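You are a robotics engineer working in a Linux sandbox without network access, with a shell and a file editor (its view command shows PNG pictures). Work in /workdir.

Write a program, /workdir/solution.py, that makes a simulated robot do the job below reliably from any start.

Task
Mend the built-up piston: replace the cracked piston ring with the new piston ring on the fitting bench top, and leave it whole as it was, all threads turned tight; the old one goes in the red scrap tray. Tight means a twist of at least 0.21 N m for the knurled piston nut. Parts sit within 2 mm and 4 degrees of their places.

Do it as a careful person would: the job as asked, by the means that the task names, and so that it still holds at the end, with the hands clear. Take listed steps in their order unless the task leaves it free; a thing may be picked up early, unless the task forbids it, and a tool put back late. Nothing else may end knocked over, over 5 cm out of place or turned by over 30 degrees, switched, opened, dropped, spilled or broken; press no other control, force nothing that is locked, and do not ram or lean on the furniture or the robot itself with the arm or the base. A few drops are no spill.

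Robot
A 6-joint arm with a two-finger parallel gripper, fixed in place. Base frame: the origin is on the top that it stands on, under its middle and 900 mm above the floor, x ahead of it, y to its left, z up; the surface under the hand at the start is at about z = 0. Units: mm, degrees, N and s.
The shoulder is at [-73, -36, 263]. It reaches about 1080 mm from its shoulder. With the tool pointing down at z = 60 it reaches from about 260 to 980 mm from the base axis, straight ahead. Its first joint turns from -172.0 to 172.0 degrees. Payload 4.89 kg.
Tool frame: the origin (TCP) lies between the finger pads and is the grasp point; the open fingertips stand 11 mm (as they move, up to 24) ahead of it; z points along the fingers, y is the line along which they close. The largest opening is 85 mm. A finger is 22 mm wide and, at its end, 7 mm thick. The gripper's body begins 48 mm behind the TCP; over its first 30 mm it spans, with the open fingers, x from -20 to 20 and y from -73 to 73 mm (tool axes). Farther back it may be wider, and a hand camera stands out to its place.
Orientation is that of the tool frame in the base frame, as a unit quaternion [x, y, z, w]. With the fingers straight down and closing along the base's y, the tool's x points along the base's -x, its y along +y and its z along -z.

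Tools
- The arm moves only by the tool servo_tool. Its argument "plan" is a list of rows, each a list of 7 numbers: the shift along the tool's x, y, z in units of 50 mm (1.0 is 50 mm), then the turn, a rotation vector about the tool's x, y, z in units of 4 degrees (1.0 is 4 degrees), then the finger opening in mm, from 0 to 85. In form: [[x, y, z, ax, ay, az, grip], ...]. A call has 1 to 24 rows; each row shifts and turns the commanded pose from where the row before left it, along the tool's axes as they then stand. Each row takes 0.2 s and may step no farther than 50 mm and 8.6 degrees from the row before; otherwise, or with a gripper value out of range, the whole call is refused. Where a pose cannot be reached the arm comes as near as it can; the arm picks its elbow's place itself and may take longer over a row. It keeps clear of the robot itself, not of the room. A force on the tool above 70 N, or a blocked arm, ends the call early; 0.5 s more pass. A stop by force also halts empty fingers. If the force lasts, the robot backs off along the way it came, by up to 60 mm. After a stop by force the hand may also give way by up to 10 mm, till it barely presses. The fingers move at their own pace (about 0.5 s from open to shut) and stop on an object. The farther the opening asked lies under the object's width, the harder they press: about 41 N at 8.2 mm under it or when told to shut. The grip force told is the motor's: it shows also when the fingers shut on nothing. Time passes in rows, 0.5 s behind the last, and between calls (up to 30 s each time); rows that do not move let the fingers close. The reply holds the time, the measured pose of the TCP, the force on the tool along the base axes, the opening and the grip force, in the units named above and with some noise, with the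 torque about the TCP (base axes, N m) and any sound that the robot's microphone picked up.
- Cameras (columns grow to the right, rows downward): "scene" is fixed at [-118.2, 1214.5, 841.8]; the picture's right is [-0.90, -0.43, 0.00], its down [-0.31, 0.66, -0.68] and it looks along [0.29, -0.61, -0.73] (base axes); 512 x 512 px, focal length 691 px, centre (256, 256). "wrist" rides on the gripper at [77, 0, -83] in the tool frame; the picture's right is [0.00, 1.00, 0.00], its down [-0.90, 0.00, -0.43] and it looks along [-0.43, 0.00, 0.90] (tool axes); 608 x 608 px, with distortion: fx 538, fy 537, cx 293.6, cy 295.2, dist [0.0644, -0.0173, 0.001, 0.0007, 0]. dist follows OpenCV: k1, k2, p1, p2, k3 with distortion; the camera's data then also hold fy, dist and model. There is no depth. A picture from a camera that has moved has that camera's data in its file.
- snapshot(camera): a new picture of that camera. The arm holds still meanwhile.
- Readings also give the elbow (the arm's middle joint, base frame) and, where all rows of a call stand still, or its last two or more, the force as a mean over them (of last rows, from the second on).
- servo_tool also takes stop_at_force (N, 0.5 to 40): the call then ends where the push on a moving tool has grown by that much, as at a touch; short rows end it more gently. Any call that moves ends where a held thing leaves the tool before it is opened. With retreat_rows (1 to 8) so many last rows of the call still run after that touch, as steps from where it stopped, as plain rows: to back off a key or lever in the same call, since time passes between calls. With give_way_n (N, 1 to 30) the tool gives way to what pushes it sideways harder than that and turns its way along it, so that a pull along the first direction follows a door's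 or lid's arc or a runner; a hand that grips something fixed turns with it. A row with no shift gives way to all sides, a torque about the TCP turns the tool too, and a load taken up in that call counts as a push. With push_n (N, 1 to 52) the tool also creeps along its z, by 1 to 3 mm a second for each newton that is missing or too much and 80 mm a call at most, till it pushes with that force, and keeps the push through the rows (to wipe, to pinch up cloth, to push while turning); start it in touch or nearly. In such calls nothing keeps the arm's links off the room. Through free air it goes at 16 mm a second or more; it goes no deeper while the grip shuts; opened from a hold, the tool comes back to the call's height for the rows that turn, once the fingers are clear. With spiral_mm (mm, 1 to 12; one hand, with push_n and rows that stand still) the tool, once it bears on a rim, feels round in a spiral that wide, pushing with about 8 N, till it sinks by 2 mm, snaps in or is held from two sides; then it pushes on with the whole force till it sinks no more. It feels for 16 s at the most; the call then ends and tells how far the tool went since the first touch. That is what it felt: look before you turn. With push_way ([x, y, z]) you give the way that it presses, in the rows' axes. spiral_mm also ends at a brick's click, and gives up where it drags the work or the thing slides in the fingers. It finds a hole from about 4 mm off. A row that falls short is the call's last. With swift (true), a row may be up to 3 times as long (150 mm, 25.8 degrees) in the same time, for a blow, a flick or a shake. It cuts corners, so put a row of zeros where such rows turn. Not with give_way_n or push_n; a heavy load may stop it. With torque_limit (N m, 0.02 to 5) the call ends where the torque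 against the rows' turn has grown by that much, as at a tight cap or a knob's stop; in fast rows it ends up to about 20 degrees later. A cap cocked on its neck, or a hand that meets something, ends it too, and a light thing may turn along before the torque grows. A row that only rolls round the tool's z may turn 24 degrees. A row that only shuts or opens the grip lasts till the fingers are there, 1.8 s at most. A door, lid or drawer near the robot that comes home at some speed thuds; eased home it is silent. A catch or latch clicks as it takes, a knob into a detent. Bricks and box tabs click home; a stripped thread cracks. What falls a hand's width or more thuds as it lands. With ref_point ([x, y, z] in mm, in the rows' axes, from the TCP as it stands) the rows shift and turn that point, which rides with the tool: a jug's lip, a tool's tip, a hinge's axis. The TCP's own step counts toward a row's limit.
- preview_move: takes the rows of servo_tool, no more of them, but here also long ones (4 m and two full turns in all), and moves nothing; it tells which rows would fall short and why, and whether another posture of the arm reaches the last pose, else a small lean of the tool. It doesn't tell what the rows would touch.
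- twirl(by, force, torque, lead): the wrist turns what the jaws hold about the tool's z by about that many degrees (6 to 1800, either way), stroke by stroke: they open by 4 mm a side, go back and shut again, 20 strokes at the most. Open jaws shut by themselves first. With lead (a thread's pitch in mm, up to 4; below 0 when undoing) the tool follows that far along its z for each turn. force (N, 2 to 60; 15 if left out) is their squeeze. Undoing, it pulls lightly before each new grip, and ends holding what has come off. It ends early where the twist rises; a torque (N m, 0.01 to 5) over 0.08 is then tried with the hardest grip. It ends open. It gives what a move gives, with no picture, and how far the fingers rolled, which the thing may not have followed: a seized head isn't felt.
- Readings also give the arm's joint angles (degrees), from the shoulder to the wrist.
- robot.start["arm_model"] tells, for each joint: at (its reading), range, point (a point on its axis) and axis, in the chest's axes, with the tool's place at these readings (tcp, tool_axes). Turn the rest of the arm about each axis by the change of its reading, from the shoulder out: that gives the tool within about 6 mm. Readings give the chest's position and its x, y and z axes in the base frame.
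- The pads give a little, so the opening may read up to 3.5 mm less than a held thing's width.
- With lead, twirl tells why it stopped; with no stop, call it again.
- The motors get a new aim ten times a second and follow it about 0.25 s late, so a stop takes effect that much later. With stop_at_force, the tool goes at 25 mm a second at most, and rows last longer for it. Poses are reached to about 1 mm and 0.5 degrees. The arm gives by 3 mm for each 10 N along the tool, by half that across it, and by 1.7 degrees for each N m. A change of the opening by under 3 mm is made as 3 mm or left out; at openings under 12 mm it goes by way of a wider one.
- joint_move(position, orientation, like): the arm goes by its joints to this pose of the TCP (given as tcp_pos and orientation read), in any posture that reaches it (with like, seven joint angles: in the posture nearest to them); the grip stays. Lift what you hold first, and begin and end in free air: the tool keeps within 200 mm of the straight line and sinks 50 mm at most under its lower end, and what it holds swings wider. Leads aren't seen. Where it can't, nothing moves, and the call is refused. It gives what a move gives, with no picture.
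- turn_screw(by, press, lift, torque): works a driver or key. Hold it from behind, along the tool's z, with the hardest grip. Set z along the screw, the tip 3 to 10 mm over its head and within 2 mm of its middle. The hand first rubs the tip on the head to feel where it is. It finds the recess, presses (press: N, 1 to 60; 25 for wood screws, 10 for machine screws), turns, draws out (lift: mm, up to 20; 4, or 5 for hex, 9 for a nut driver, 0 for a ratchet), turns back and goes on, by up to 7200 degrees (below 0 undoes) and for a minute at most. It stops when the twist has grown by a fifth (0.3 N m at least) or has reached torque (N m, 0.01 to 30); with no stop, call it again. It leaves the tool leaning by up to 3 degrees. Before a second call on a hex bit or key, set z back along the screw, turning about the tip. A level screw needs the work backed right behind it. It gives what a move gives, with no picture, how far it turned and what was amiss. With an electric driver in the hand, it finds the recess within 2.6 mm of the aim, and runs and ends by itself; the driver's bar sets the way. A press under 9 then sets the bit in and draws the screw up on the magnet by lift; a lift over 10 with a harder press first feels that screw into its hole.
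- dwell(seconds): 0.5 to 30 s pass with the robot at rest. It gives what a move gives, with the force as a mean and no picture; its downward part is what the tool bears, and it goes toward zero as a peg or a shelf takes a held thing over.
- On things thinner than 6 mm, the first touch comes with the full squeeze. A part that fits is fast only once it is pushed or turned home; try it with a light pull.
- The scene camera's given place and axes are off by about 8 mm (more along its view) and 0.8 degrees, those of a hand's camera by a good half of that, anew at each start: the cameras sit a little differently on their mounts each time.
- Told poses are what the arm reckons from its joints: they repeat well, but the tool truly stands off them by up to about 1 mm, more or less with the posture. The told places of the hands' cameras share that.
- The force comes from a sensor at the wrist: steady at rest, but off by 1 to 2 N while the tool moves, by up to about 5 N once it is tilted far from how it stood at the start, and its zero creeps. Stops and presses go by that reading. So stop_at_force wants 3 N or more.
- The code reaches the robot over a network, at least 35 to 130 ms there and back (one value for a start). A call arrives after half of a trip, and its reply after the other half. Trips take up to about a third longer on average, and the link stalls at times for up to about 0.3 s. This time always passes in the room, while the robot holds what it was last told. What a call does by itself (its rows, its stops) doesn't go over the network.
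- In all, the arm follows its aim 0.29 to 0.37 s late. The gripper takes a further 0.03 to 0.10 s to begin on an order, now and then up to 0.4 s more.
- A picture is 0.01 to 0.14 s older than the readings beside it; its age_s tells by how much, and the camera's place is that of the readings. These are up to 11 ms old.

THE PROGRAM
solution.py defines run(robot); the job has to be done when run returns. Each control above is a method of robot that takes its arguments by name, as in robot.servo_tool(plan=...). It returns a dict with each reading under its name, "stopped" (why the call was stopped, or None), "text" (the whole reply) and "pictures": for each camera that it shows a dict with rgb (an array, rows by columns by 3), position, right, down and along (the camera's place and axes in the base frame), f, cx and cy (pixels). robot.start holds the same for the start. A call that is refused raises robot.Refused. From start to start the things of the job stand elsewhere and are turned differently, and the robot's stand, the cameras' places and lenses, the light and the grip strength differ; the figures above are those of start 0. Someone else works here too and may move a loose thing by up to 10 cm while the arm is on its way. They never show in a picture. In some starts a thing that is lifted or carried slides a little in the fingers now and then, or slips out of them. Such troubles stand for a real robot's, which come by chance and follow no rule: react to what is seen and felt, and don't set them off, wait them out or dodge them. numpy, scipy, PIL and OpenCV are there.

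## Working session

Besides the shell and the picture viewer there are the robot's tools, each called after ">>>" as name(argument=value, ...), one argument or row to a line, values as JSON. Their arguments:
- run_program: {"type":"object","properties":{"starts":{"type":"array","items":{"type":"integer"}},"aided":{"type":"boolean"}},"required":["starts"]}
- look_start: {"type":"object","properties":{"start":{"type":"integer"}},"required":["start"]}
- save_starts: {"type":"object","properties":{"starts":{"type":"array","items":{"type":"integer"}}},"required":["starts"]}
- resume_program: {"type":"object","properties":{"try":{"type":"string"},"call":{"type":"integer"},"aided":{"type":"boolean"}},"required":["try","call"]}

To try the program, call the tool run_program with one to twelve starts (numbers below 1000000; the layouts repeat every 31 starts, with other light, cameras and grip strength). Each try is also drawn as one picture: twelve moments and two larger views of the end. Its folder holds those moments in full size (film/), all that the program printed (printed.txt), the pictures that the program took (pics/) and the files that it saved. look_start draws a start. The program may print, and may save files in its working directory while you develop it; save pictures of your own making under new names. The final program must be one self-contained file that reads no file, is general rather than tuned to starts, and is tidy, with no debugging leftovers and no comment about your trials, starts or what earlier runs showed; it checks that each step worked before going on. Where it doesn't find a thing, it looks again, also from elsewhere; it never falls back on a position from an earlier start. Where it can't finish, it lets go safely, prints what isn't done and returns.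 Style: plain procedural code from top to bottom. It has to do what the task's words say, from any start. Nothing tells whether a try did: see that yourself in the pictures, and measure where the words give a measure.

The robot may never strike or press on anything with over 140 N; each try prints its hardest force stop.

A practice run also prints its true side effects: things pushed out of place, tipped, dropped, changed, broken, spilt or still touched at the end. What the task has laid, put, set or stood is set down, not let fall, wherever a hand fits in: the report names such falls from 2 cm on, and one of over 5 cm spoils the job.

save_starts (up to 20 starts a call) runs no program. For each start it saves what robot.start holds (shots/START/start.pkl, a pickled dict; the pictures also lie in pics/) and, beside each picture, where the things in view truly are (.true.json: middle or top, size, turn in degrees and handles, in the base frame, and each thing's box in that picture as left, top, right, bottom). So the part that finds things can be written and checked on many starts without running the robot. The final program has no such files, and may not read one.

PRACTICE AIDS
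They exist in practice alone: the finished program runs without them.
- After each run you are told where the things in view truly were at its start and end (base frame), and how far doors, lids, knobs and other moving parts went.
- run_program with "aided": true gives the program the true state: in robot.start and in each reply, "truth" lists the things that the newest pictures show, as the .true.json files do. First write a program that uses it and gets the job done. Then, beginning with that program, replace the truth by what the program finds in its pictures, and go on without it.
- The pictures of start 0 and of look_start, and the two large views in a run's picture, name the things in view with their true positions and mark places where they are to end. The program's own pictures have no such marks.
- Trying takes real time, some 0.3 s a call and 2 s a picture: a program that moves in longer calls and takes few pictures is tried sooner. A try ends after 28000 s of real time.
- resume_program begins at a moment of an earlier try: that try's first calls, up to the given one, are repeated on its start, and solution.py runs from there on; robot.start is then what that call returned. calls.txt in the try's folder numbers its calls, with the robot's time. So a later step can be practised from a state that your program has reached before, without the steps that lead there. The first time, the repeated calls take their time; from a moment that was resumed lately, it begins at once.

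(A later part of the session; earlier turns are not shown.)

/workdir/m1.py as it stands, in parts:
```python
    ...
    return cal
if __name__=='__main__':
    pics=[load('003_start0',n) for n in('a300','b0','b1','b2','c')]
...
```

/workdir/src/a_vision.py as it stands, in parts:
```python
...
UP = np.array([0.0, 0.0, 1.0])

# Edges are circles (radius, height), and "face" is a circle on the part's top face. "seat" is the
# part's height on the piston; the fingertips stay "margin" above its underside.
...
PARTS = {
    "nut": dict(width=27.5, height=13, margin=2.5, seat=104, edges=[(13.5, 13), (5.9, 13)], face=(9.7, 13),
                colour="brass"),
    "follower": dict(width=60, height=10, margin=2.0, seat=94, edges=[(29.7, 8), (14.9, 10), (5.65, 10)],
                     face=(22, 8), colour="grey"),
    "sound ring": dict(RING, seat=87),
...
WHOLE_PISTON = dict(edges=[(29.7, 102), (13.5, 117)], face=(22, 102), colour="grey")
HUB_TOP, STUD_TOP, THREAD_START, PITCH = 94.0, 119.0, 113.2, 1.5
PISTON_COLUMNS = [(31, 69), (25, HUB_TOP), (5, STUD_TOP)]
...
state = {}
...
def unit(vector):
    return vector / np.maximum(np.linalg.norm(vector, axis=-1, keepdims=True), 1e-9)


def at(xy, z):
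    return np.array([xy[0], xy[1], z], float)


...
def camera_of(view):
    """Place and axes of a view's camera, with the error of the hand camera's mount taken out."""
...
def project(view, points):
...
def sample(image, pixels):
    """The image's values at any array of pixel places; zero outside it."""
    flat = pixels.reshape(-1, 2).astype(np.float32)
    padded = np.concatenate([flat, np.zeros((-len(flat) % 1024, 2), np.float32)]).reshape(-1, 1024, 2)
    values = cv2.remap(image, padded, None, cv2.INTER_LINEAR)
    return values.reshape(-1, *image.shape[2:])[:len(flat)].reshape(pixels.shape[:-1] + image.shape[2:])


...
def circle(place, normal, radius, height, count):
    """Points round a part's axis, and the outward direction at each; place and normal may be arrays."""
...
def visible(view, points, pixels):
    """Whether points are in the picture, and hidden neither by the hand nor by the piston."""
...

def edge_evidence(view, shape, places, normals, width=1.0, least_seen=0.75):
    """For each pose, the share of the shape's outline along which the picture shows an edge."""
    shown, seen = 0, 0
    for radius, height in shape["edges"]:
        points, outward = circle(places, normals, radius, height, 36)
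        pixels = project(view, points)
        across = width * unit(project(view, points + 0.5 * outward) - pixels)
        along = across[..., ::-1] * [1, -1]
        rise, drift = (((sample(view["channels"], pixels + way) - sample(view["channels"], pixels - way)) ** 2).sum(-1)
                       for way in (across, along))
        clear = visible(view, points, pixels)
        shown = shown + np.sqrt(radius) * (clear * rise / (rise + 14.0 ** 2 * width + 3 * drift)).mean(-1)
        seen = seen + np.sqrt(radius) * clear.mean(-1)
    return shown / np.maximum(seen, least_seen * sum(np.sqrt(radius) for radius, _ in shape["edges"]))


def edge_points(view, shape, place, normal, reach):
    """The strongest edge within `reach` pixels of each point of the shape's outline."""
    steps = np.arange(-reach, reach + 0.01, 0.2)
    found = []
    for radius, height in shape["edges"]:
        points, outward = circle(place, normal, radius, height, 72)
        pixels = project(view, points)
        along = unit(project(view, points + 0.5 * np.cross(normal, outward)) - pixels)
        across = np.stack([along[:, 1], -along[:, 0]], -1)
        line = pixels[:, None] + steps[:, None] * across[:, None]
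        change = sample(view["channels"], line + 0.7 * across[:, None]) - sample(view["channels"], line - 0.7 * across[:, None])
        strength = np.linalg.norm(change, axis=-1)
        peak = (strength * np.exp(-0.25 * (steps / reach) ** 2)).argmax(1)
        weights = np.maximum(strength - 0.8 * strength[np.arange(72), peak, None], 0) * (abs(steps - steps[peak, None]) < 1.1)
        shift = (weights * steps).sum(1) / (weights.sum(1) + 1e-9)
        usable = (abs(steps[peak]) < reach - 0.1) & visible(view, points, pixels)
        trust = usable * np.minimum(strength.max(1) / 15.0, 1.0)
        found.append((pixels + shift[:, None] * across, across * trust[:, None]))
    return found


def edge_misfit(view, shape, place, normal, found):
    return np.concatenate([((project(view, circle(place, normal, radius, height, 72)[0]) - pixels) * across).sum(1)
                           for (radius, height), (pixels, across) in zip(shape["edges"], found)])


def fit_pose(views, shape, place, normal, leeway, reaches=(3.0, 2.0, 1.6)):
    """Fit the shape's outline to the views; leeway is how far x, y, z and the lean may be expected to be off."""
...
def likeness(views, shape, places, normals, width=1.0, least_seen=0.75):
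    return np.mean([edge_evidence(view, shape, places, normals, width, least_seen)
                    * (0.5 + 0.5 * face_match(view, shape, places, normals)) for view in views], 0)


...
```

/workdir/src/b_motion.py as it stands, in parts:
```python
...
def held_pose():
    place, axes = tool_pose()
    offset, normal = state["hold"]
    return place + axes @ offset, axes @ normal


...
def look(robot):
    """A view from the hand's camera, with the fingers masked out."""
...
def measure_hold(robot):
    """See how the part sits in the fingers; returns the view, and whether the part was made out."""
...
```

>>> run_program(
  starts=[1],
  aided=true,
)

```text
start 1: the program ran to its end; ended at 387 s after 135 calls; force stops 0; side effects: none; picture: runs/009_start1/film.png
truly, at the start (base frame, mm): piston ring middle [74.0, 366.0, 4.0], turned 53.0 degrees; bronze spacer ring middle [94.0, 570.0, 82.0], turned 90.0 degrees; piston ring middle [94.0, 570.0, 90.0], turned 90.0 degrees; piston follower middle [94.0, 570.0, 99.0], turned 90.0 degrees; knurled piston nut middle [94.0, 570.0, 110.0], turned 90.0 degrees; cracked piston ring middle [94.0, 570.0, 74.0], turned 90.0 degrees; scrap tray top [154.0, 784.0, 4.0], turned 106.0 degrees; red scrap tray middle [154.0, 784.0, 13.0], turned 106.0 degrees
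truly, at the end (base frame, mm): piston ring middle [74.0, 366.0, 4.0], turned 53.0 degrees; bronze spacer ring middle [208.0, 647.0, 5.0], turned 106.0 degrees; piston ring middle [208.0, 492.0, 4.0], turned 75.0 degrees; piston follower middle [-32.0, 516.0, 5.0], turned 102.0 degrees; knurled piston nut middle [-25.0, 636.0, 7.0], turned 103.0 degrees; cracked piston ring middle [94.0, 570.0, 74.0], turned 90.0 degrees; scrap tray top [154.0, 784.0, 4.0], turned 106.0 degrees; red scrap tray middle [154.0, 784.0, 13.0], turned 106.0 degrees; ink pad middle [-186.0, 540.0, 8.0], turned 90.0 degrees; rubber stamp middle [-186.0, 670.0, 39.0], turned 90.0 degrees; second fitting bench drawer middle [82.0, 673.0, -122.0], slid to 0.0 (shut 0.0, open 445.0); job card middle [-186.0, 370.0, 0.0], turned 96.0 degrees
truly, parts that move: second fitting bench drawer slides from 0 (shut) to 445 (open) mm: 0 at the start, 0 to 0 on the way, 0 at the end; left fitting bench drawer slides from 0 (shut) to 445 (open) mm: 0 at the start, 0 to 0 on the way, 0 at the end
ool changed by as much as was aske []
      set_down([207.62 490.94   0.  ]) -> True  #22
      level_on_bench(sound ring [207.77 491.74   0.  ]) -> (0.78, [207.2  490.56  -0.  ], [0. 0. 1.])  #23
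    examine(sound ring [207.77 491.74   0.  ] False) -> ([207.2  490.56  -0.  ], [0. 0. 1.])  #23
> bring(spacer) t=317 call=90
      search_pose() -> (0.70, [ 93.57 568.99  76.97], [ 0. -0.  1.])  #24
    examine(spacer [ 93.62 568.94  77.  ] False) -> ([ 93.57 568.99  76.97], [ 0. -0.  1.])  #24
  > pick_up(spacer [ 93.57 568.99  76.97] [ 0. -0.  1.]) t=320 call=92
      best_approach(spacer [ 93.57 568.99  76.97] [ 0. -0.  1.] (0, -8, 8, -16)) -> (73.13, [ 0. -0.  1.])  #24
    pick_up(spacer [ 93.57 568.99  76.97] [ 0. -0.  1.]) -> True  #24
  > put_on_bench() t=332 call=98
      free_spot(spacer) -> [207.62 646.94   0.  ]  #24
        search_pose() -> (0.57, [208.87 647.47 132.49], [-0.02  0.    1.  ])  #25
      measure_hold() -> ({}, True) hold ([-1.31  0.   22.31], [ 0.01  0.01 -1.  ]) tilt 0.7 #25
        best_approach(spacer [207.62 646.94   0.  ] [0. 0. 1.] (0, -4, 4, -8)) -> (89.58, [0. 0. 1.])  #25
         . servo_tool {'stop_at_force': 4} t 341.7 [207.8, 645.7, 21.7] part [207.52 646.86  -0.62] F [-0.8, 0.3, 1.4] Tz 0.01 w 58.8 39.0 j7 -24.3 stopped in row 6: the force on the tool changed by as much as was aske []
      set_down([207.62 646.94   0.  ]) -> True  #25
      level_on_bench(spacer [207.52 646.86   0.  ]) -> (0.81, [207.46 646.22  -0.  ], [0. 0. 1.])  #26
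    examine(spacer [207.52 646.86   0.  ] False) -> ([207.46 646.22  -0.  ], [0. 0. 1.])  #26
> bring(cracked ring) t=346 call=108
      search_pose() -> (0.49, [ 93.62 569.05  69.77], [-0.  0.  1.])  #27
    examine(cracked ring [ 93.62 568.94  70.  ] False) -> None  #27
      search_pose() -> (0.50, [ 93.69 569.33  69.91], [-0.  0.  1.])  #29
      search_pose() -> (0.47, [ 93.63 569.03  70.05], [0.01 0.02 1.  ])  #31
    examine(cracked ring [ 93.62 568.94  94.  ] True) -> None  #31
      level_on_bench(cracked ring [ 68.15 372.71  -0.  ]) -> (0.18, [ 65.01 366.74  -0.  ], [0. 0. 1.])  #35
      search_pose() -> (0.40, [ 74.31 364.98   0.02], [0.   0.02 1.  ])  #37
    examine(cracked ring [ 68.15 372.71  -0.  ] True) -> None  #37
Stopped: the cracked ring was not found. Not done: put the cracked ring in the tray; fit the new ring; fit the spacer; fit the sound ring; fit the follower; fit and tighten the nut.
> withdraw() t=386 call=134
END t 387.2 calls 135 pics 40 cpu 39.094605139
```

```bash
cd /workdir && cut -c1-250 runs/009_start1/printed.txt | head -110; ls runs/009_start1/pics | head -8
```

```text
> survey() t=0 call=0
      search_pose() -> (0.77, [105.1  567.4   -1.78], [-0. -0.  1.])  #0
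    find_piston() -> [105.1 567.4]  #0
    search_pose() -> (0.72, [105.   567.02  -2.26], [-0.  0.  1.])  #1
    calibrate() -> [103.57 567.26] mount [ 0.01  0.9  -1.88  0.03  0.28  0.13] #1
    search_pose() -> (0.67, [ 87.63 561.47  -0.01], [-0.  0.  1.])  #2
    calibrate() -> [ 93.92 568.97] mount [ 7.96  0.1  -2.41  0.13  0.65  0.12] #2
    search_pose() -> (0.70, [ 93.54 568.66  -0.68], [-0. -0.  1.])  #3
    calibrate() -> [ 93.88 568.95] mount [ 9.02  0.81 -2.9   0.26  0.45 -0.02] #3
    search_pose() -> (0.53, [ 94.7  568.77   2.4 ], [-0. -0.  1.])  #4
    calibrate() -> [ 93.73 568.92] mount [ 8.39  0.66 -2.47  0.26  0.6  -0.11] #4
    search_pose() -> (0.67, [ 94.84 568.94   3.39], [-0. -0.  1.])  #5
    calibrate() -> [ 93.73 568.89] mount [ 8.32  0.78 -2.15  0.3   0.62 -0.17] #5
    search_pose() -> (0.68, [ 93.76 569.54  -1.39], [0. 0. 1.])  #6
    calibrate() -> [ 93.61 568.89] mount [ 8.04  0.5  -3.41  0.21  0.67 -0.15] #6
    search_pose() -> (0.61, [ 94.01 568.91   0.45], [0. 0. 1.])  #7
    calibrate() -> [ 93.63 568.96] mount [ 8.02  0.16 -3.64  0.14  0.71 -0.32] #7
    search_pose() -> (0.63, [ 93.59 568.84   0.09], [0. 0. 1.])  #8
    calibrate() -> [ 93.63 568.95] mount [ 8.03  0.22 -3.64  0.15  0.71 -0.32] #8
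    search_pose() -> (0.57, [ 93.24 568.9    0.07], [0. 0. 1.])  #9
    calibrate() -> [ 93.62 568.94] mount [ 7.74  0.22 -3.7   0.15  0.78 -0.32] #9
    find_tray([ 93.62 568.94] 340) -> (0.77, [151.62 782.94], 105.00)  #9
    find_tray([ 93.62 568.94] 340) -> (0.21, [147.62 768.94], 15.00)  #9
    find_tray([ 93.62 568.94] 340) -> (0.15, [-92.38 338.94], 12.00)  #9
      level_on_bench(new ring [ 74.53 365.39  -0.  ]) -> (0.84, [ 74.24 365.13  -0.  ], [0. 0. 1.])  #10
    examine(new ring [ 74.53 365.39  -0.  ] False) -> ([ 74.24 365.13  -0.  ], [0. 0. 1.])  #10
    find_tray([151.62 782.94] 130) -> (0.88, [153.62 784.94], 105.00)  #11
> bring(nut) t=53 call=27
      search_pose() -> (0.84, [ 93.71 569.13 103.97], [0. 0. 1.])  #12
    examine(nut [ 93.62 568.94 104.  ] False) -> ([ 93.71 569.13 103.97], [0. 0. 1.])  #12
  > pick_up(nut [ 93.71 569.13 103.97] [0. 0. 1.]) t=55 call=29
      best_approach(nut [ 93.71 569.13 103.97] [0. 0. 1.] (0, -8, 8, -16)) -> (73.12, [0. 0. 1.])  #12
        search_pose() -> (0.68, [ 93.96 569.31 103.44], [-0. -0.  1.])  #13
      meet_nut() -> 103.44  #13
       . twirl {'by': -450, 'force': 30, 'lead': -1.5, 'torque': 1.0} t 99.0 [93.5, 570.0, 131.7] part None F [-1.0, 0.2, 0.4] Tz 0.0 w 42.2 0.2 j7 -89.9  ['fingers rolled: -450.0']
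        search_pose() -> (0.52, [ 92.65 569.32 105.08], [0. 0. 1.])  #14
      meet_nut() -> 105.08  #14
       . twirl {'by': -1800, 'force': 20, 'lead': -1.5} t 176.1 [94.0, 570.2, 136.3] part None F [-0.7, 0.2, 0.5] Tz 0.0 w 42.2 0.1 j7 -150.0  ['fingers rolled: -960.0']
        search_pose() -> (0.49, [ 92.63 568.41 108.65], [-0. -0.  1.])  #15
      meet_nut() -> 108.65  #15
       . twirl {'by': -1800, 'force': 20, 'lead': -1.5} t 249.5 [93.8, 569.9, 144.0] part None F [-0.3, 0.4, -0.7] Tz 0.0 w 28.1 39.0 j7 -150.1 it has come off its thread and is still held ['fingers rolled: -900.0']
    pick_up(nut [ 93.71 569.13 103.97] [0. 0. 1.]) -> True  #15
  > put_on_bench() t=251 call=44
      free_spot(nut) -> [-26.38 634.94   0.  ]  #15
        search_pose() -> (0.51, [-27.46 633.03 130.38], [0.01 0.04 1.  ])  #16
      measure_hold() -> ({}, True) hold ([ 1.88  0.53 25.52], [-0.04 -0.01 -1.  ]) tilt 2.4 #16
        best_approach(nut [-26.38 634.94   0.  ] [0. 0. 1.] (0, -4, 4, -8)) -> (85.77, [0. 0. 1.])  #16
         . servo_tool {'stop_at_force': 4} t 261.7 [-25.5, 635.6, 26.6] part [-25.95 634.8    1.02] F [-0.5, 0.1, 0.8] Tz 0.01 w 28.1 38.6 j7 0.0 stopped in row 5: the force on the tool changed by as much as was aske []
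      set_down([-26.38 634.94   0.  ]) -> True  #16
      level_on_bench(nut [-25.95 634.8    0.  ]) -> (0.87, [-25.79 635.07  -0.  ], [0. 0. 1.])  #17
    examine(nut [-25.95 634.8    0.  ] False) -> ([-25.79 635.07  -0.  ], [0. 0. 1.])  #17
> bring(follower) t=266 call=54
      search_pose() -> (0.70, [ 93.75 569.05  94.06], [ 0. -0.  1.])  #18
    examine(follower [ 93.62 568.94  94.  ] False) -> ([ 93.75 569.05  94.06], [ 0. -0.  1.])  #18
  > pick_up(follower [ 93.75 569.05  94.06] [ 0. -0.  1.]) t=269 call=56
      best_approach(follower [ 93.75 569.05  94.06] [ 0. -0.  1.] (0, -8, 8, -16)) -> (73.11, [ 0. -0.  1.])  #18
    pick_up(follower [ 93.75 569.05  94.06] [ 0. -0.  1.]) -> True  #18
  > put_on_bench() t=278 call=62
      free_spot(follower) -> [-32.38 514.94   0.  ]  #18
        search_pose() -> (0.63, [-32.95 515.43 132.75], [ 0.   -0.01  1.  ])  #19
      measure_hold() -> ({}, True) hold ([-0.39  0.18 22.25], [ 0. -0. -1.]) tilt 0.4 #19
        best_approach(follower [-32.38 514.94   0.  ] [0. 0. 1.] (0, -4, 4, -8)) -> (85.44, [0. 0. 1.])  #19
         . servo_tool {'stop_at_force': 4} t 286.5 [-31.7, 515.2, 21.7] part [-31.79 515.6   -0.56] F [-0.3, 0.1, -1.1] Tz 0.0 w 59.6 39.1 j7 0.0 stopped in row 5: the force on the tool changed by as much as was aske []
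      set_down([-32.38 514.94   0.  ]) -> True  #19
      level_on_bench(follower [-31.79 515.6    0.  ]) -> (0.72, [-31.85 514.81   0.  ], [0. 0. 1.])  #20
    examine(follower [-31.79 515.6    0.  ] False) -> ([-31.85 514.81   0.  ], [0. 0. 1.])  #20
> bring(sound ring) t=291 call=72
      search_pose() -> (0.78, [ 93.67 569.46  86.18], [-0.  0.  1.])  #21
    examine(sound ring [ 93.62 568.94  87.  ] False) -> ([ 93.67 569.46  86.18], [-0.  0.  1.])  #21
  > pick_up(sound ring [ 93.67 569.46  86.18] [-0.  0.  1.]) t=293 call=74
      best_approach(sound ring [ 93.67 569.46  86.18] [-0.  0.  1.] (0, -8, 8, -16)) -> (73.13, [-0.  0.  1.])  #21
    pick_up(sound ring [ 93.67 569.46  86.18] [-0.  0.  1.]) -> True  #21
  > put_on_bench() t=303 call=80
      free_spot(sound ring) -> [207.62 490.94   0.  ]  #21
        search_pose() -> (0.58, [208.57 491.44 134.16], [-0. -0.  1.])  #22
      measure_hold() -> ({}, True) hold ([-0.62 -0.15 20.43], [ 0.  0. -1.]) tilt 0.3 #22
        best_approach(sound ring [207.62 490.94   0.  ] [0. 0. 1.] (0, -4, 4, -8)) -> (58.23, [0. 0. 1.])  #22
         . servo_tool {'stop_at_force': 4} t 312.0 [207.4, 491.3, 19.8] part [207.77 491.74  -0.64] F [-0.5, 0.3, 0.8] Tz 0.02 w 60.3 39.0 j7 -0.1 stopped in row 5: the force on the tool changed by as much as was aske []
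      set_down([207.62 490.94   0.  ]) -> True  #22
      level_on_bench(sound ring [207.77 491.74   0.  ]) -> (0.78, [207.2  490.56  -0.  ], [0. 0. 1.])  #23
    examine(sound ring [207.77 491.74   0.  ] False) -> ([207.2  490.56  -0.  ], [0. 0. 1.])  #23
> bring(spacer) t=317 call=90
      search_pose() -> (0.70, [ 93.57 568.99  76.97], [ 0. -0.  1.])  #24
    examine(spacer [ 93.62 568.94  77.  ] False) -> ([ 93.57 568.99  76.97], [ 0. -0.  1.])  #24
  > pick_up(spacer [ 93.57 568.99  76.97] [ 0. -0.  1.]) t=320 call=92
      best_approach(spacer [ 93.57 568.99  76.97] [ 0. -0.  1.] (0, -8, 8, -16)) -> (73.13, [ 0. -0.  1.])  #24
    pick_up(spacer [ 93.57 568.99  76.97] [ 0. -0.  1.]) -> True  #24
  > put_on_bench() t=332 call=98
      free_spot(spacer) -> [207.62 646.94   0.  ]  #24
        search_pose() -> (0.57, [208.87 647.47 132.49], [-0.02  0.    1.  ])  #25
      measure_hold() -> ({}, True) hold ([-1.31  0.   22.31], [ 0.01  0.01 -1.  ]) tilt 0.7 #25
        best_approach(spacer [207.62 646.94   0.  ] [0. 0. 1.] (0, -4, 4, -8)) -> (89.58, [0. 0. 1.])  #25
         . servo_tool {'stop_at_force': 4} t 341.7 [207.8, 645.7, 21.7] part [207.52 646.86  -0.62] F [-0.8, 0.3, 1.4] Tz 0.01 w 58.8 39.0 j7 -24.3 stopped in row 6: the force on the tool changed by as much as was aske []
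      set_down([207.62 646.94   0.  ]) -> True  #25
      level_on_bench(spacer [207.52 646.86   0.  ]) -> (0.81, [207.46 646.22  -0.  ], [0. 0. 1.])  #26
    examine(spacer [207.52 646.86   0.  ] False) -> ([207.46 646.22  -0.  ], [0. 0. 1.])  #26
> bring(cracked ring) t=346 call=108
      search_pose() -> (0.49, [ 93.62 569.05  69.77], [-0.  0.  1.])  #27
    examine(cracked ring [ 93.62 568.94  70.  ] False) -> None  #27
      search_pose() -> (0.50, [ 93.69 569.33  69.91], [-0.  0.  1.])  #29
      search_pose() -> (0.47, [ 93.63 569.03  70.05], [0.01 0.02 1.  ])  #31
    examine(cracked ring [ 93.62 568.94  94.  ] True) -> None  #31
      level_on_bench(cracked ring [ 68.15 372.71  -0.  ]) -> (0.18, [ 65.01 366.74  -0.  ], [0. 0. 1.])  #35
      search_pose() -> (0.40, [ 74.31 364.98   0.02], [0.   0.02 1.  ])  #37
    examine(cracked ring [ 68.15 372.71  -0.  ] True) -> None  #37
Stopped: the cracked ring was not found. Not done: put the cracked ring in the tray; fit the new ring; fit the spacer; fit the sound ring; fit the follower; fit and tighten the nut.
> withdraw() t=386 call=134
END t 387.2 calls 135 pics 40 cpu 39.094605139
000_scene.json
000_scene.png
000_wrist.json
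000_wrist.png
003_wrist.json
003_wrist.png
006_wrist.json
006_wrist.png
```

```bash
cd /workdir && cat > off.py <<'E'
import pickle,glob,json,os,sys,time
exec(open('/workdir/src/a_vision.py').read()+open('/workdir/src/b_motion.py').read())
np.set_printoptions(precision=2,suppress=True,linewidth=220)
def rundir(r): return glob.glob('/workdir/runs/%03d_*'%r)[0]
class R:
    def __init__(s,pic): s.pic=pic
    def snapshot(s,camera): return dict(pictures=dict(wrist=s.pic))
def load(r,n,keep=()):
    d=rundir(r); s=pickle.load(open(f'{d}/s{n:03d}.pkl','rb'))
    fs=sorted(f for f in glob.glob(d+'/pics/*.png'))
    fs=[f for f in fs if not os.path.basename(f).startswith('000_')]
    fs.sort(key=lambda f:int(os.path.basename(f).split('_')[0]))
    pic=dict(s['pic'],rgb=cv2.imread(fs[n])[...,::-1].copy())
    old={k:state[k] for k in keep if k in state}
    state.clear(); state.update(s['state']); state.update(old)
    if os.path.exists(d+'/clutter.npy'): state['clutter']=np.load(d+'/clutter.npy')
    v=look(R(pic)); v['truth']=s['truth']; v['tag']=f'{r}/{n}'
    return v
def npics(r): return len(glob.glob(rundir(r)+'/s[0-9]*.pkl'))
def crop(v,centre,half,size=600,fits=(),gamma=1.0,mask=False):
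    c=project(v,np.array(centre,float)); k=size/(2*half)
    M=np.array([[k,0,size/2-k*c[0]],[0,k,size/2-k*c[1]]])
    rgb=255*(v['rgb']/255)**gamma
    if mask: rgb=rgb*(0.5+0.5*v['clear'][...,None])+(1-v['clear'][...,None])*[0,60,0]
    im=cv2.warpAffine(rgb.astype(np.uint8)[...,::-1].copy(),M,(size,size),flags=cv2.INTER_CUBIC)
    for shape,place,normal in fits:
        for rr,h in shape['edges']:
            P=circle(place,normal,rr,h,60)[0]; u=project(v,P); ok=visible(v,P,u)
            for p,o in zip(u@M[:,:2].T+M[:,2],ok): cv2.circle(im,tuple((p*16).round().astype(int)),16,(0,255,0) if o else (255,0,255),-1,cv2.LINE_AA,4)
    cv2.putText(im,v['tag'],(3,16),0,.6,(0,255,255),2)
    return im
def sheet(ims,cols,out='/workdir/v/a.png'):
    while len(ims)%cols: ims.append(ims[0]*0)
    cv2.imwrite(out,np.vstack([np.hstack(ims[i:i+cols]) for i in range(0,len(ims),cols)]))
E
cat > t3.py <<'E'
from off import *
load(9,12); ax=state['axis']; ims=[]
for n in range(1,10):
    v=load(9,n,('mount','axis')); d=np.linalg.norm(camera_of(v)[0]-at(ax,105))
    ims.append(crop(v,at(ax,103),40*v['f']/d,600,[(WHOLE_PISTON,at(ax,0),UP)]))
v=load(9,27); ims.append(crop(v,at(ax,85),130,600,[(PARTS['cracked ring'],at(ax,70),UP)],.7))
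v=load(9,16); ims.append(crop(v,np.array([-27.46,633.03,138.38]),100,600,[(PARTS['nut'],np.array([-27.46,633.03,130.38]),unit(np.array([.01,.04,1])))],mask=True))
v=load(9,25); ims.append(crop(v,np.array([208.87,647.47,138.49]),260,600,[(PARTS['spacer'],np.array([208.87,647.47,132.49]),unit(np.array([-.02,0,1])))],mask=True))
sheet(ims,4)
E
python3 t3.py
```

```text
(no output)
```

View /workdir/v/a.png

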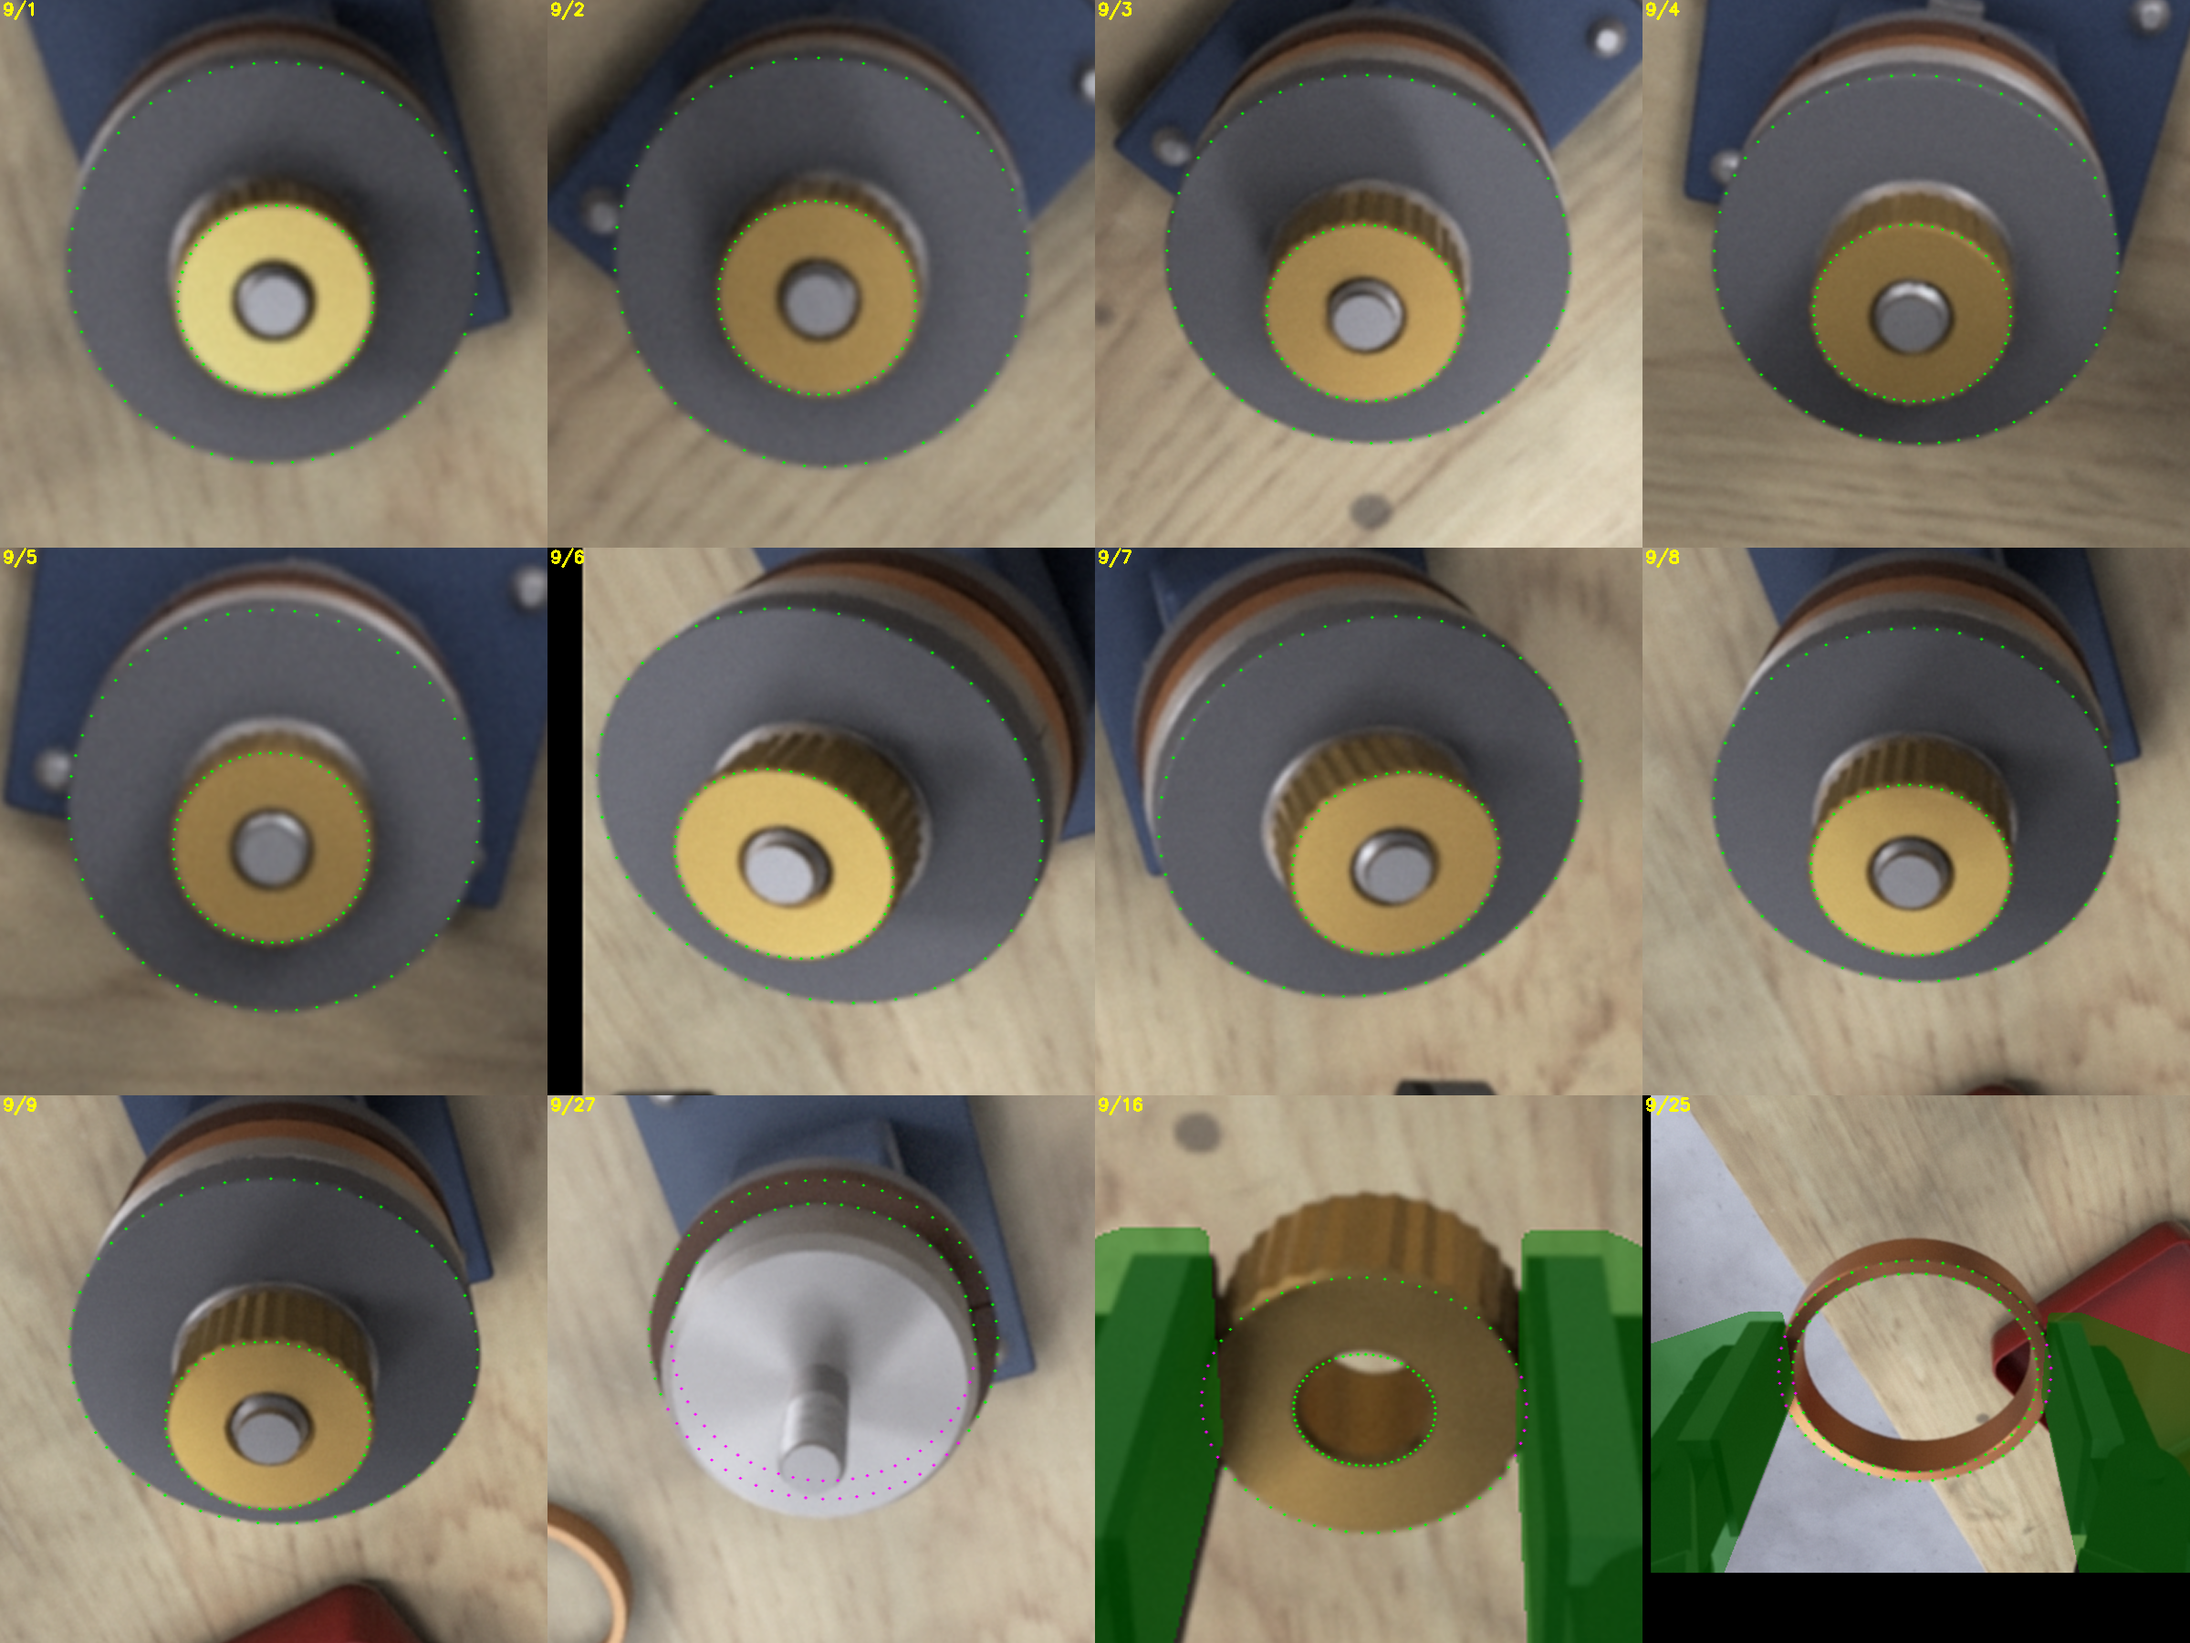

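```bash
cd /workdir && python3 - <<'E'
s=open('src/a_vision.py').read()
a=s.index('# Edges are circles'); b=s.index('HUB_TOP, STUD_TOP')
s=s[:a]+'''# Edges are circles (radius, height, side): side 1 shows only towards the eye, -1 only away from it, 0 all round.
# "face" is a circle on the part's top face, "seat" the part's height on the piston, and "margin" how far
# the fingertips stay above its underside.
RING = dict(width=60.3, height=7, margin=1.6, colour="grey", face=(28.2, 7),
            edges=[(30.2, 7, 0), (26.3, 7, 0), (30.2, 0, 1), (26.3, 0, -1)])
PARTS = {
    "nut": dict(width=27.5, height=13, margin=2.5, seat=104, colour="brass", face=(9.7, 13),
                edges=[(13.5, 13, 0), (5.9, 13, 0), (13.8, 0, 1)]),
    "follower": dict(width=60, height=10, margin=2.0, seat=94, colour="grey", face=(22, 8),
                     edges=[(29.7, 8, 0), (14.9, 10, 0), (5.65, 10, 0), (29.7, 0, 1)]),
    "sound ring": dict(RING, seat=87),
    "spacer": dict(width=59, height=10, margin=2.5, seat=77, colour="bronze", face=(28, 10),
                   edges=[(29.4, 10, 0), (26.5, 10, 0), (29.4, 0, 1), (26.5, 0, -1)]),
    "cracked ring": dict(RING, seat=70, colour="brown"),
    "new ring": dict(RING, seat=70),
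}
WHOLE_PISTON = dict(colour="grey", face=(22, 102), edges=[(29.7, 102, 0), (13.5, 117, 0), (5.9, 117, 0), (30, 94, 1)])
'''+s[b:]
s=s.replace('''def edge_evidence(''','''def facing(view, points, outward, side):
    """Whether points of an edge lie on the side on which that edge shows."""
    return (side == 0) | (side * (unit(camera_of(view)[0] - points) * outward).sum(-1) > 0.12)


def edge_evidence(''')
old=s[s.index('    shown, seen = 0, 0'):s.index('def edge_points')]
new='''    shown, seen, whole = 0, 0, 0
    for radius, height, side in shape["edges"]:
        points, outward = circle(places, normals, radius, height, 36)
        pixels = project(view, points)
        across = width * unit(project(view, points + 0.5 * outward) - pixels)
        along = across[..., ::-1] * [1, -1]
        rise, drift = (((sample(view["channels"], pixels + way) - sample(view["channels"], pixels - way)) ** 2).sum(-1)
                       for way in (across, along))
        weight = np.sqrt(radius) * facing(view, points, outward, side)
        clear = weight * visible(view, points, pixels)
        shown = shown + (clear * rise / (rise + 12.0 ** 2 * width + 3 * drift)).sum(-1)
        seen, whole = seen + clear.sum(-1), whole + weight.sum(-1)
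    return shown / np.maximum(seen, least_seen * whole)


'''
s=s.replace(old,new)
s=s.replace('''    for radius, height in shape["edges"]:
        points, outward = circle(place, normal, radius, height, 72)''','''    for radius, height, side in shape["edges"]:
        points, outward = circle(place, normal, radius, height, 72)''')
s=s.replace("& visible(view, points, pixels)\n        trust","& visible(view, points, pixels) & facing(view, points, outward, side)\n        trust")
s=s.replace("for (radius, height), (pixels, across) in zip","for (radius, height, _), (pixels, across) in zip")
s=s.replace('''    for radius, height in shape["edges"]:
        pixels = project(view, grid''','''    for radius, height, _ in (edge for edge in shape["edges"] if edge[2] == 0):
        pixels = project(view, grid''')
open('src/a_vision.py','w').write(s)
E
cat > t4.py <<'E'
from off import *
# per-edge radial offsets (near / side / far) for parts lying on the bench or held
def offs(v,shape,place,normal):
    out=[]
    f=edge_points(v,shape,place,normal,2.5)
    for (r,h,s),(px,ac) in zip(shape['edges'],f):
        P,o=circle(place,normal,r,h,72); u=project(v,P); du=project(v,P+.1*o)-u
        w=np.linalg.norm(ac,axis=1); d=((px-u)*ac).sum(1)/((du*ac).sum(1)*10+1e-9)
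        e=camera_of(v)[0]-place; e=unit(e-normal*(e@normal)); c=o@e
        g=lambda m:'%5.2f'%np.median(d[m&(w>.5)]) if (m&(w>.5)).sum()>3 else '  -  '
        out.append(f'[{r},{h},{s}: {g(c>.6)} {g(abs(c)<.5)} {g(c<-.6)}]')
    return ' '.join(out)
if __name__=='__main__':
  ims=[]
  for n,name in((10,'new ring'),(17,'nut'),(20,'follower'),(23,'sound ring'),(26,'spacer')):
    v=load(9,n); p,nn=fit_pose([v],PARTS[name],state['where'][name],UP,(2,2,.01,.01),(3,2,1.6)); print(n,name,p,'%.2f'%likeness([v],PARTS[name],p,nn),offs(v,PARTS[name],p,nn))
    ims.append(crop(v,p+5*UP,PARTS[name]['width']*1.5,600,[(PARTS[name],p,nn)]))
  for n in(16,19,22,25):
    v=load(9,n); name=state['held']; measure_hold(R({k:v[k] for k in v})); p,nn=held_pose(); print(n,name,state['hold'],'%.2f'%likeness([v],PARTS[name],p,nn),offs(v,PARTS[name],p,nn))
    ims.append(crop(v,p+5*UP,PARTS[name]['width']*2.8,600,[(PARTS[name],p,nn)]))
  load(9,12)
  for n in range(1,10):
    v=load(9,n,('mount','axis'));p,nn=fit_pose([v],WHOLE_PISTON,at(state['axis'],0),UP,(2,2,2,.01)); print(n,p,'%.2f'%likeness([v],WHOLE_PISTON,p,nn),offs(v,WHOLE_PISTON,at(state['axis'],0),UP))
  sheet(ims,3)
E
python3 t4.py
```

```text
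10 new ring [ 74.24 365.12  -0.  ] 0.73 [30.2,7,0: -0.08 -0.03 -0.05] [26.3,7,0: -0.11 -0.15 -0.13] [30.2,0,1: -0.96   -     -  ] [26.3,0,-1:   -    0.68 -0.47]Traceback (most recent call last):
  File "/workdir/t4.py", line 17, in <module>
    ims.append(crop(v,p+5*UP,PARTS[name]['width']*1.5,600,[(PARTS[name],p,nn)]))
               ~~~~^^^^^^^^^^^^^^^^^^^^^^^^^^^^^^^^^^^^^^^^^^^^^^^^^^^^^^^^^^^^
  File "/workdir/off.py", line 27, in crop
    for rr,h in shape['edges']:
        ^^^^
ValueError: too many values to unpack (expected 2)
```

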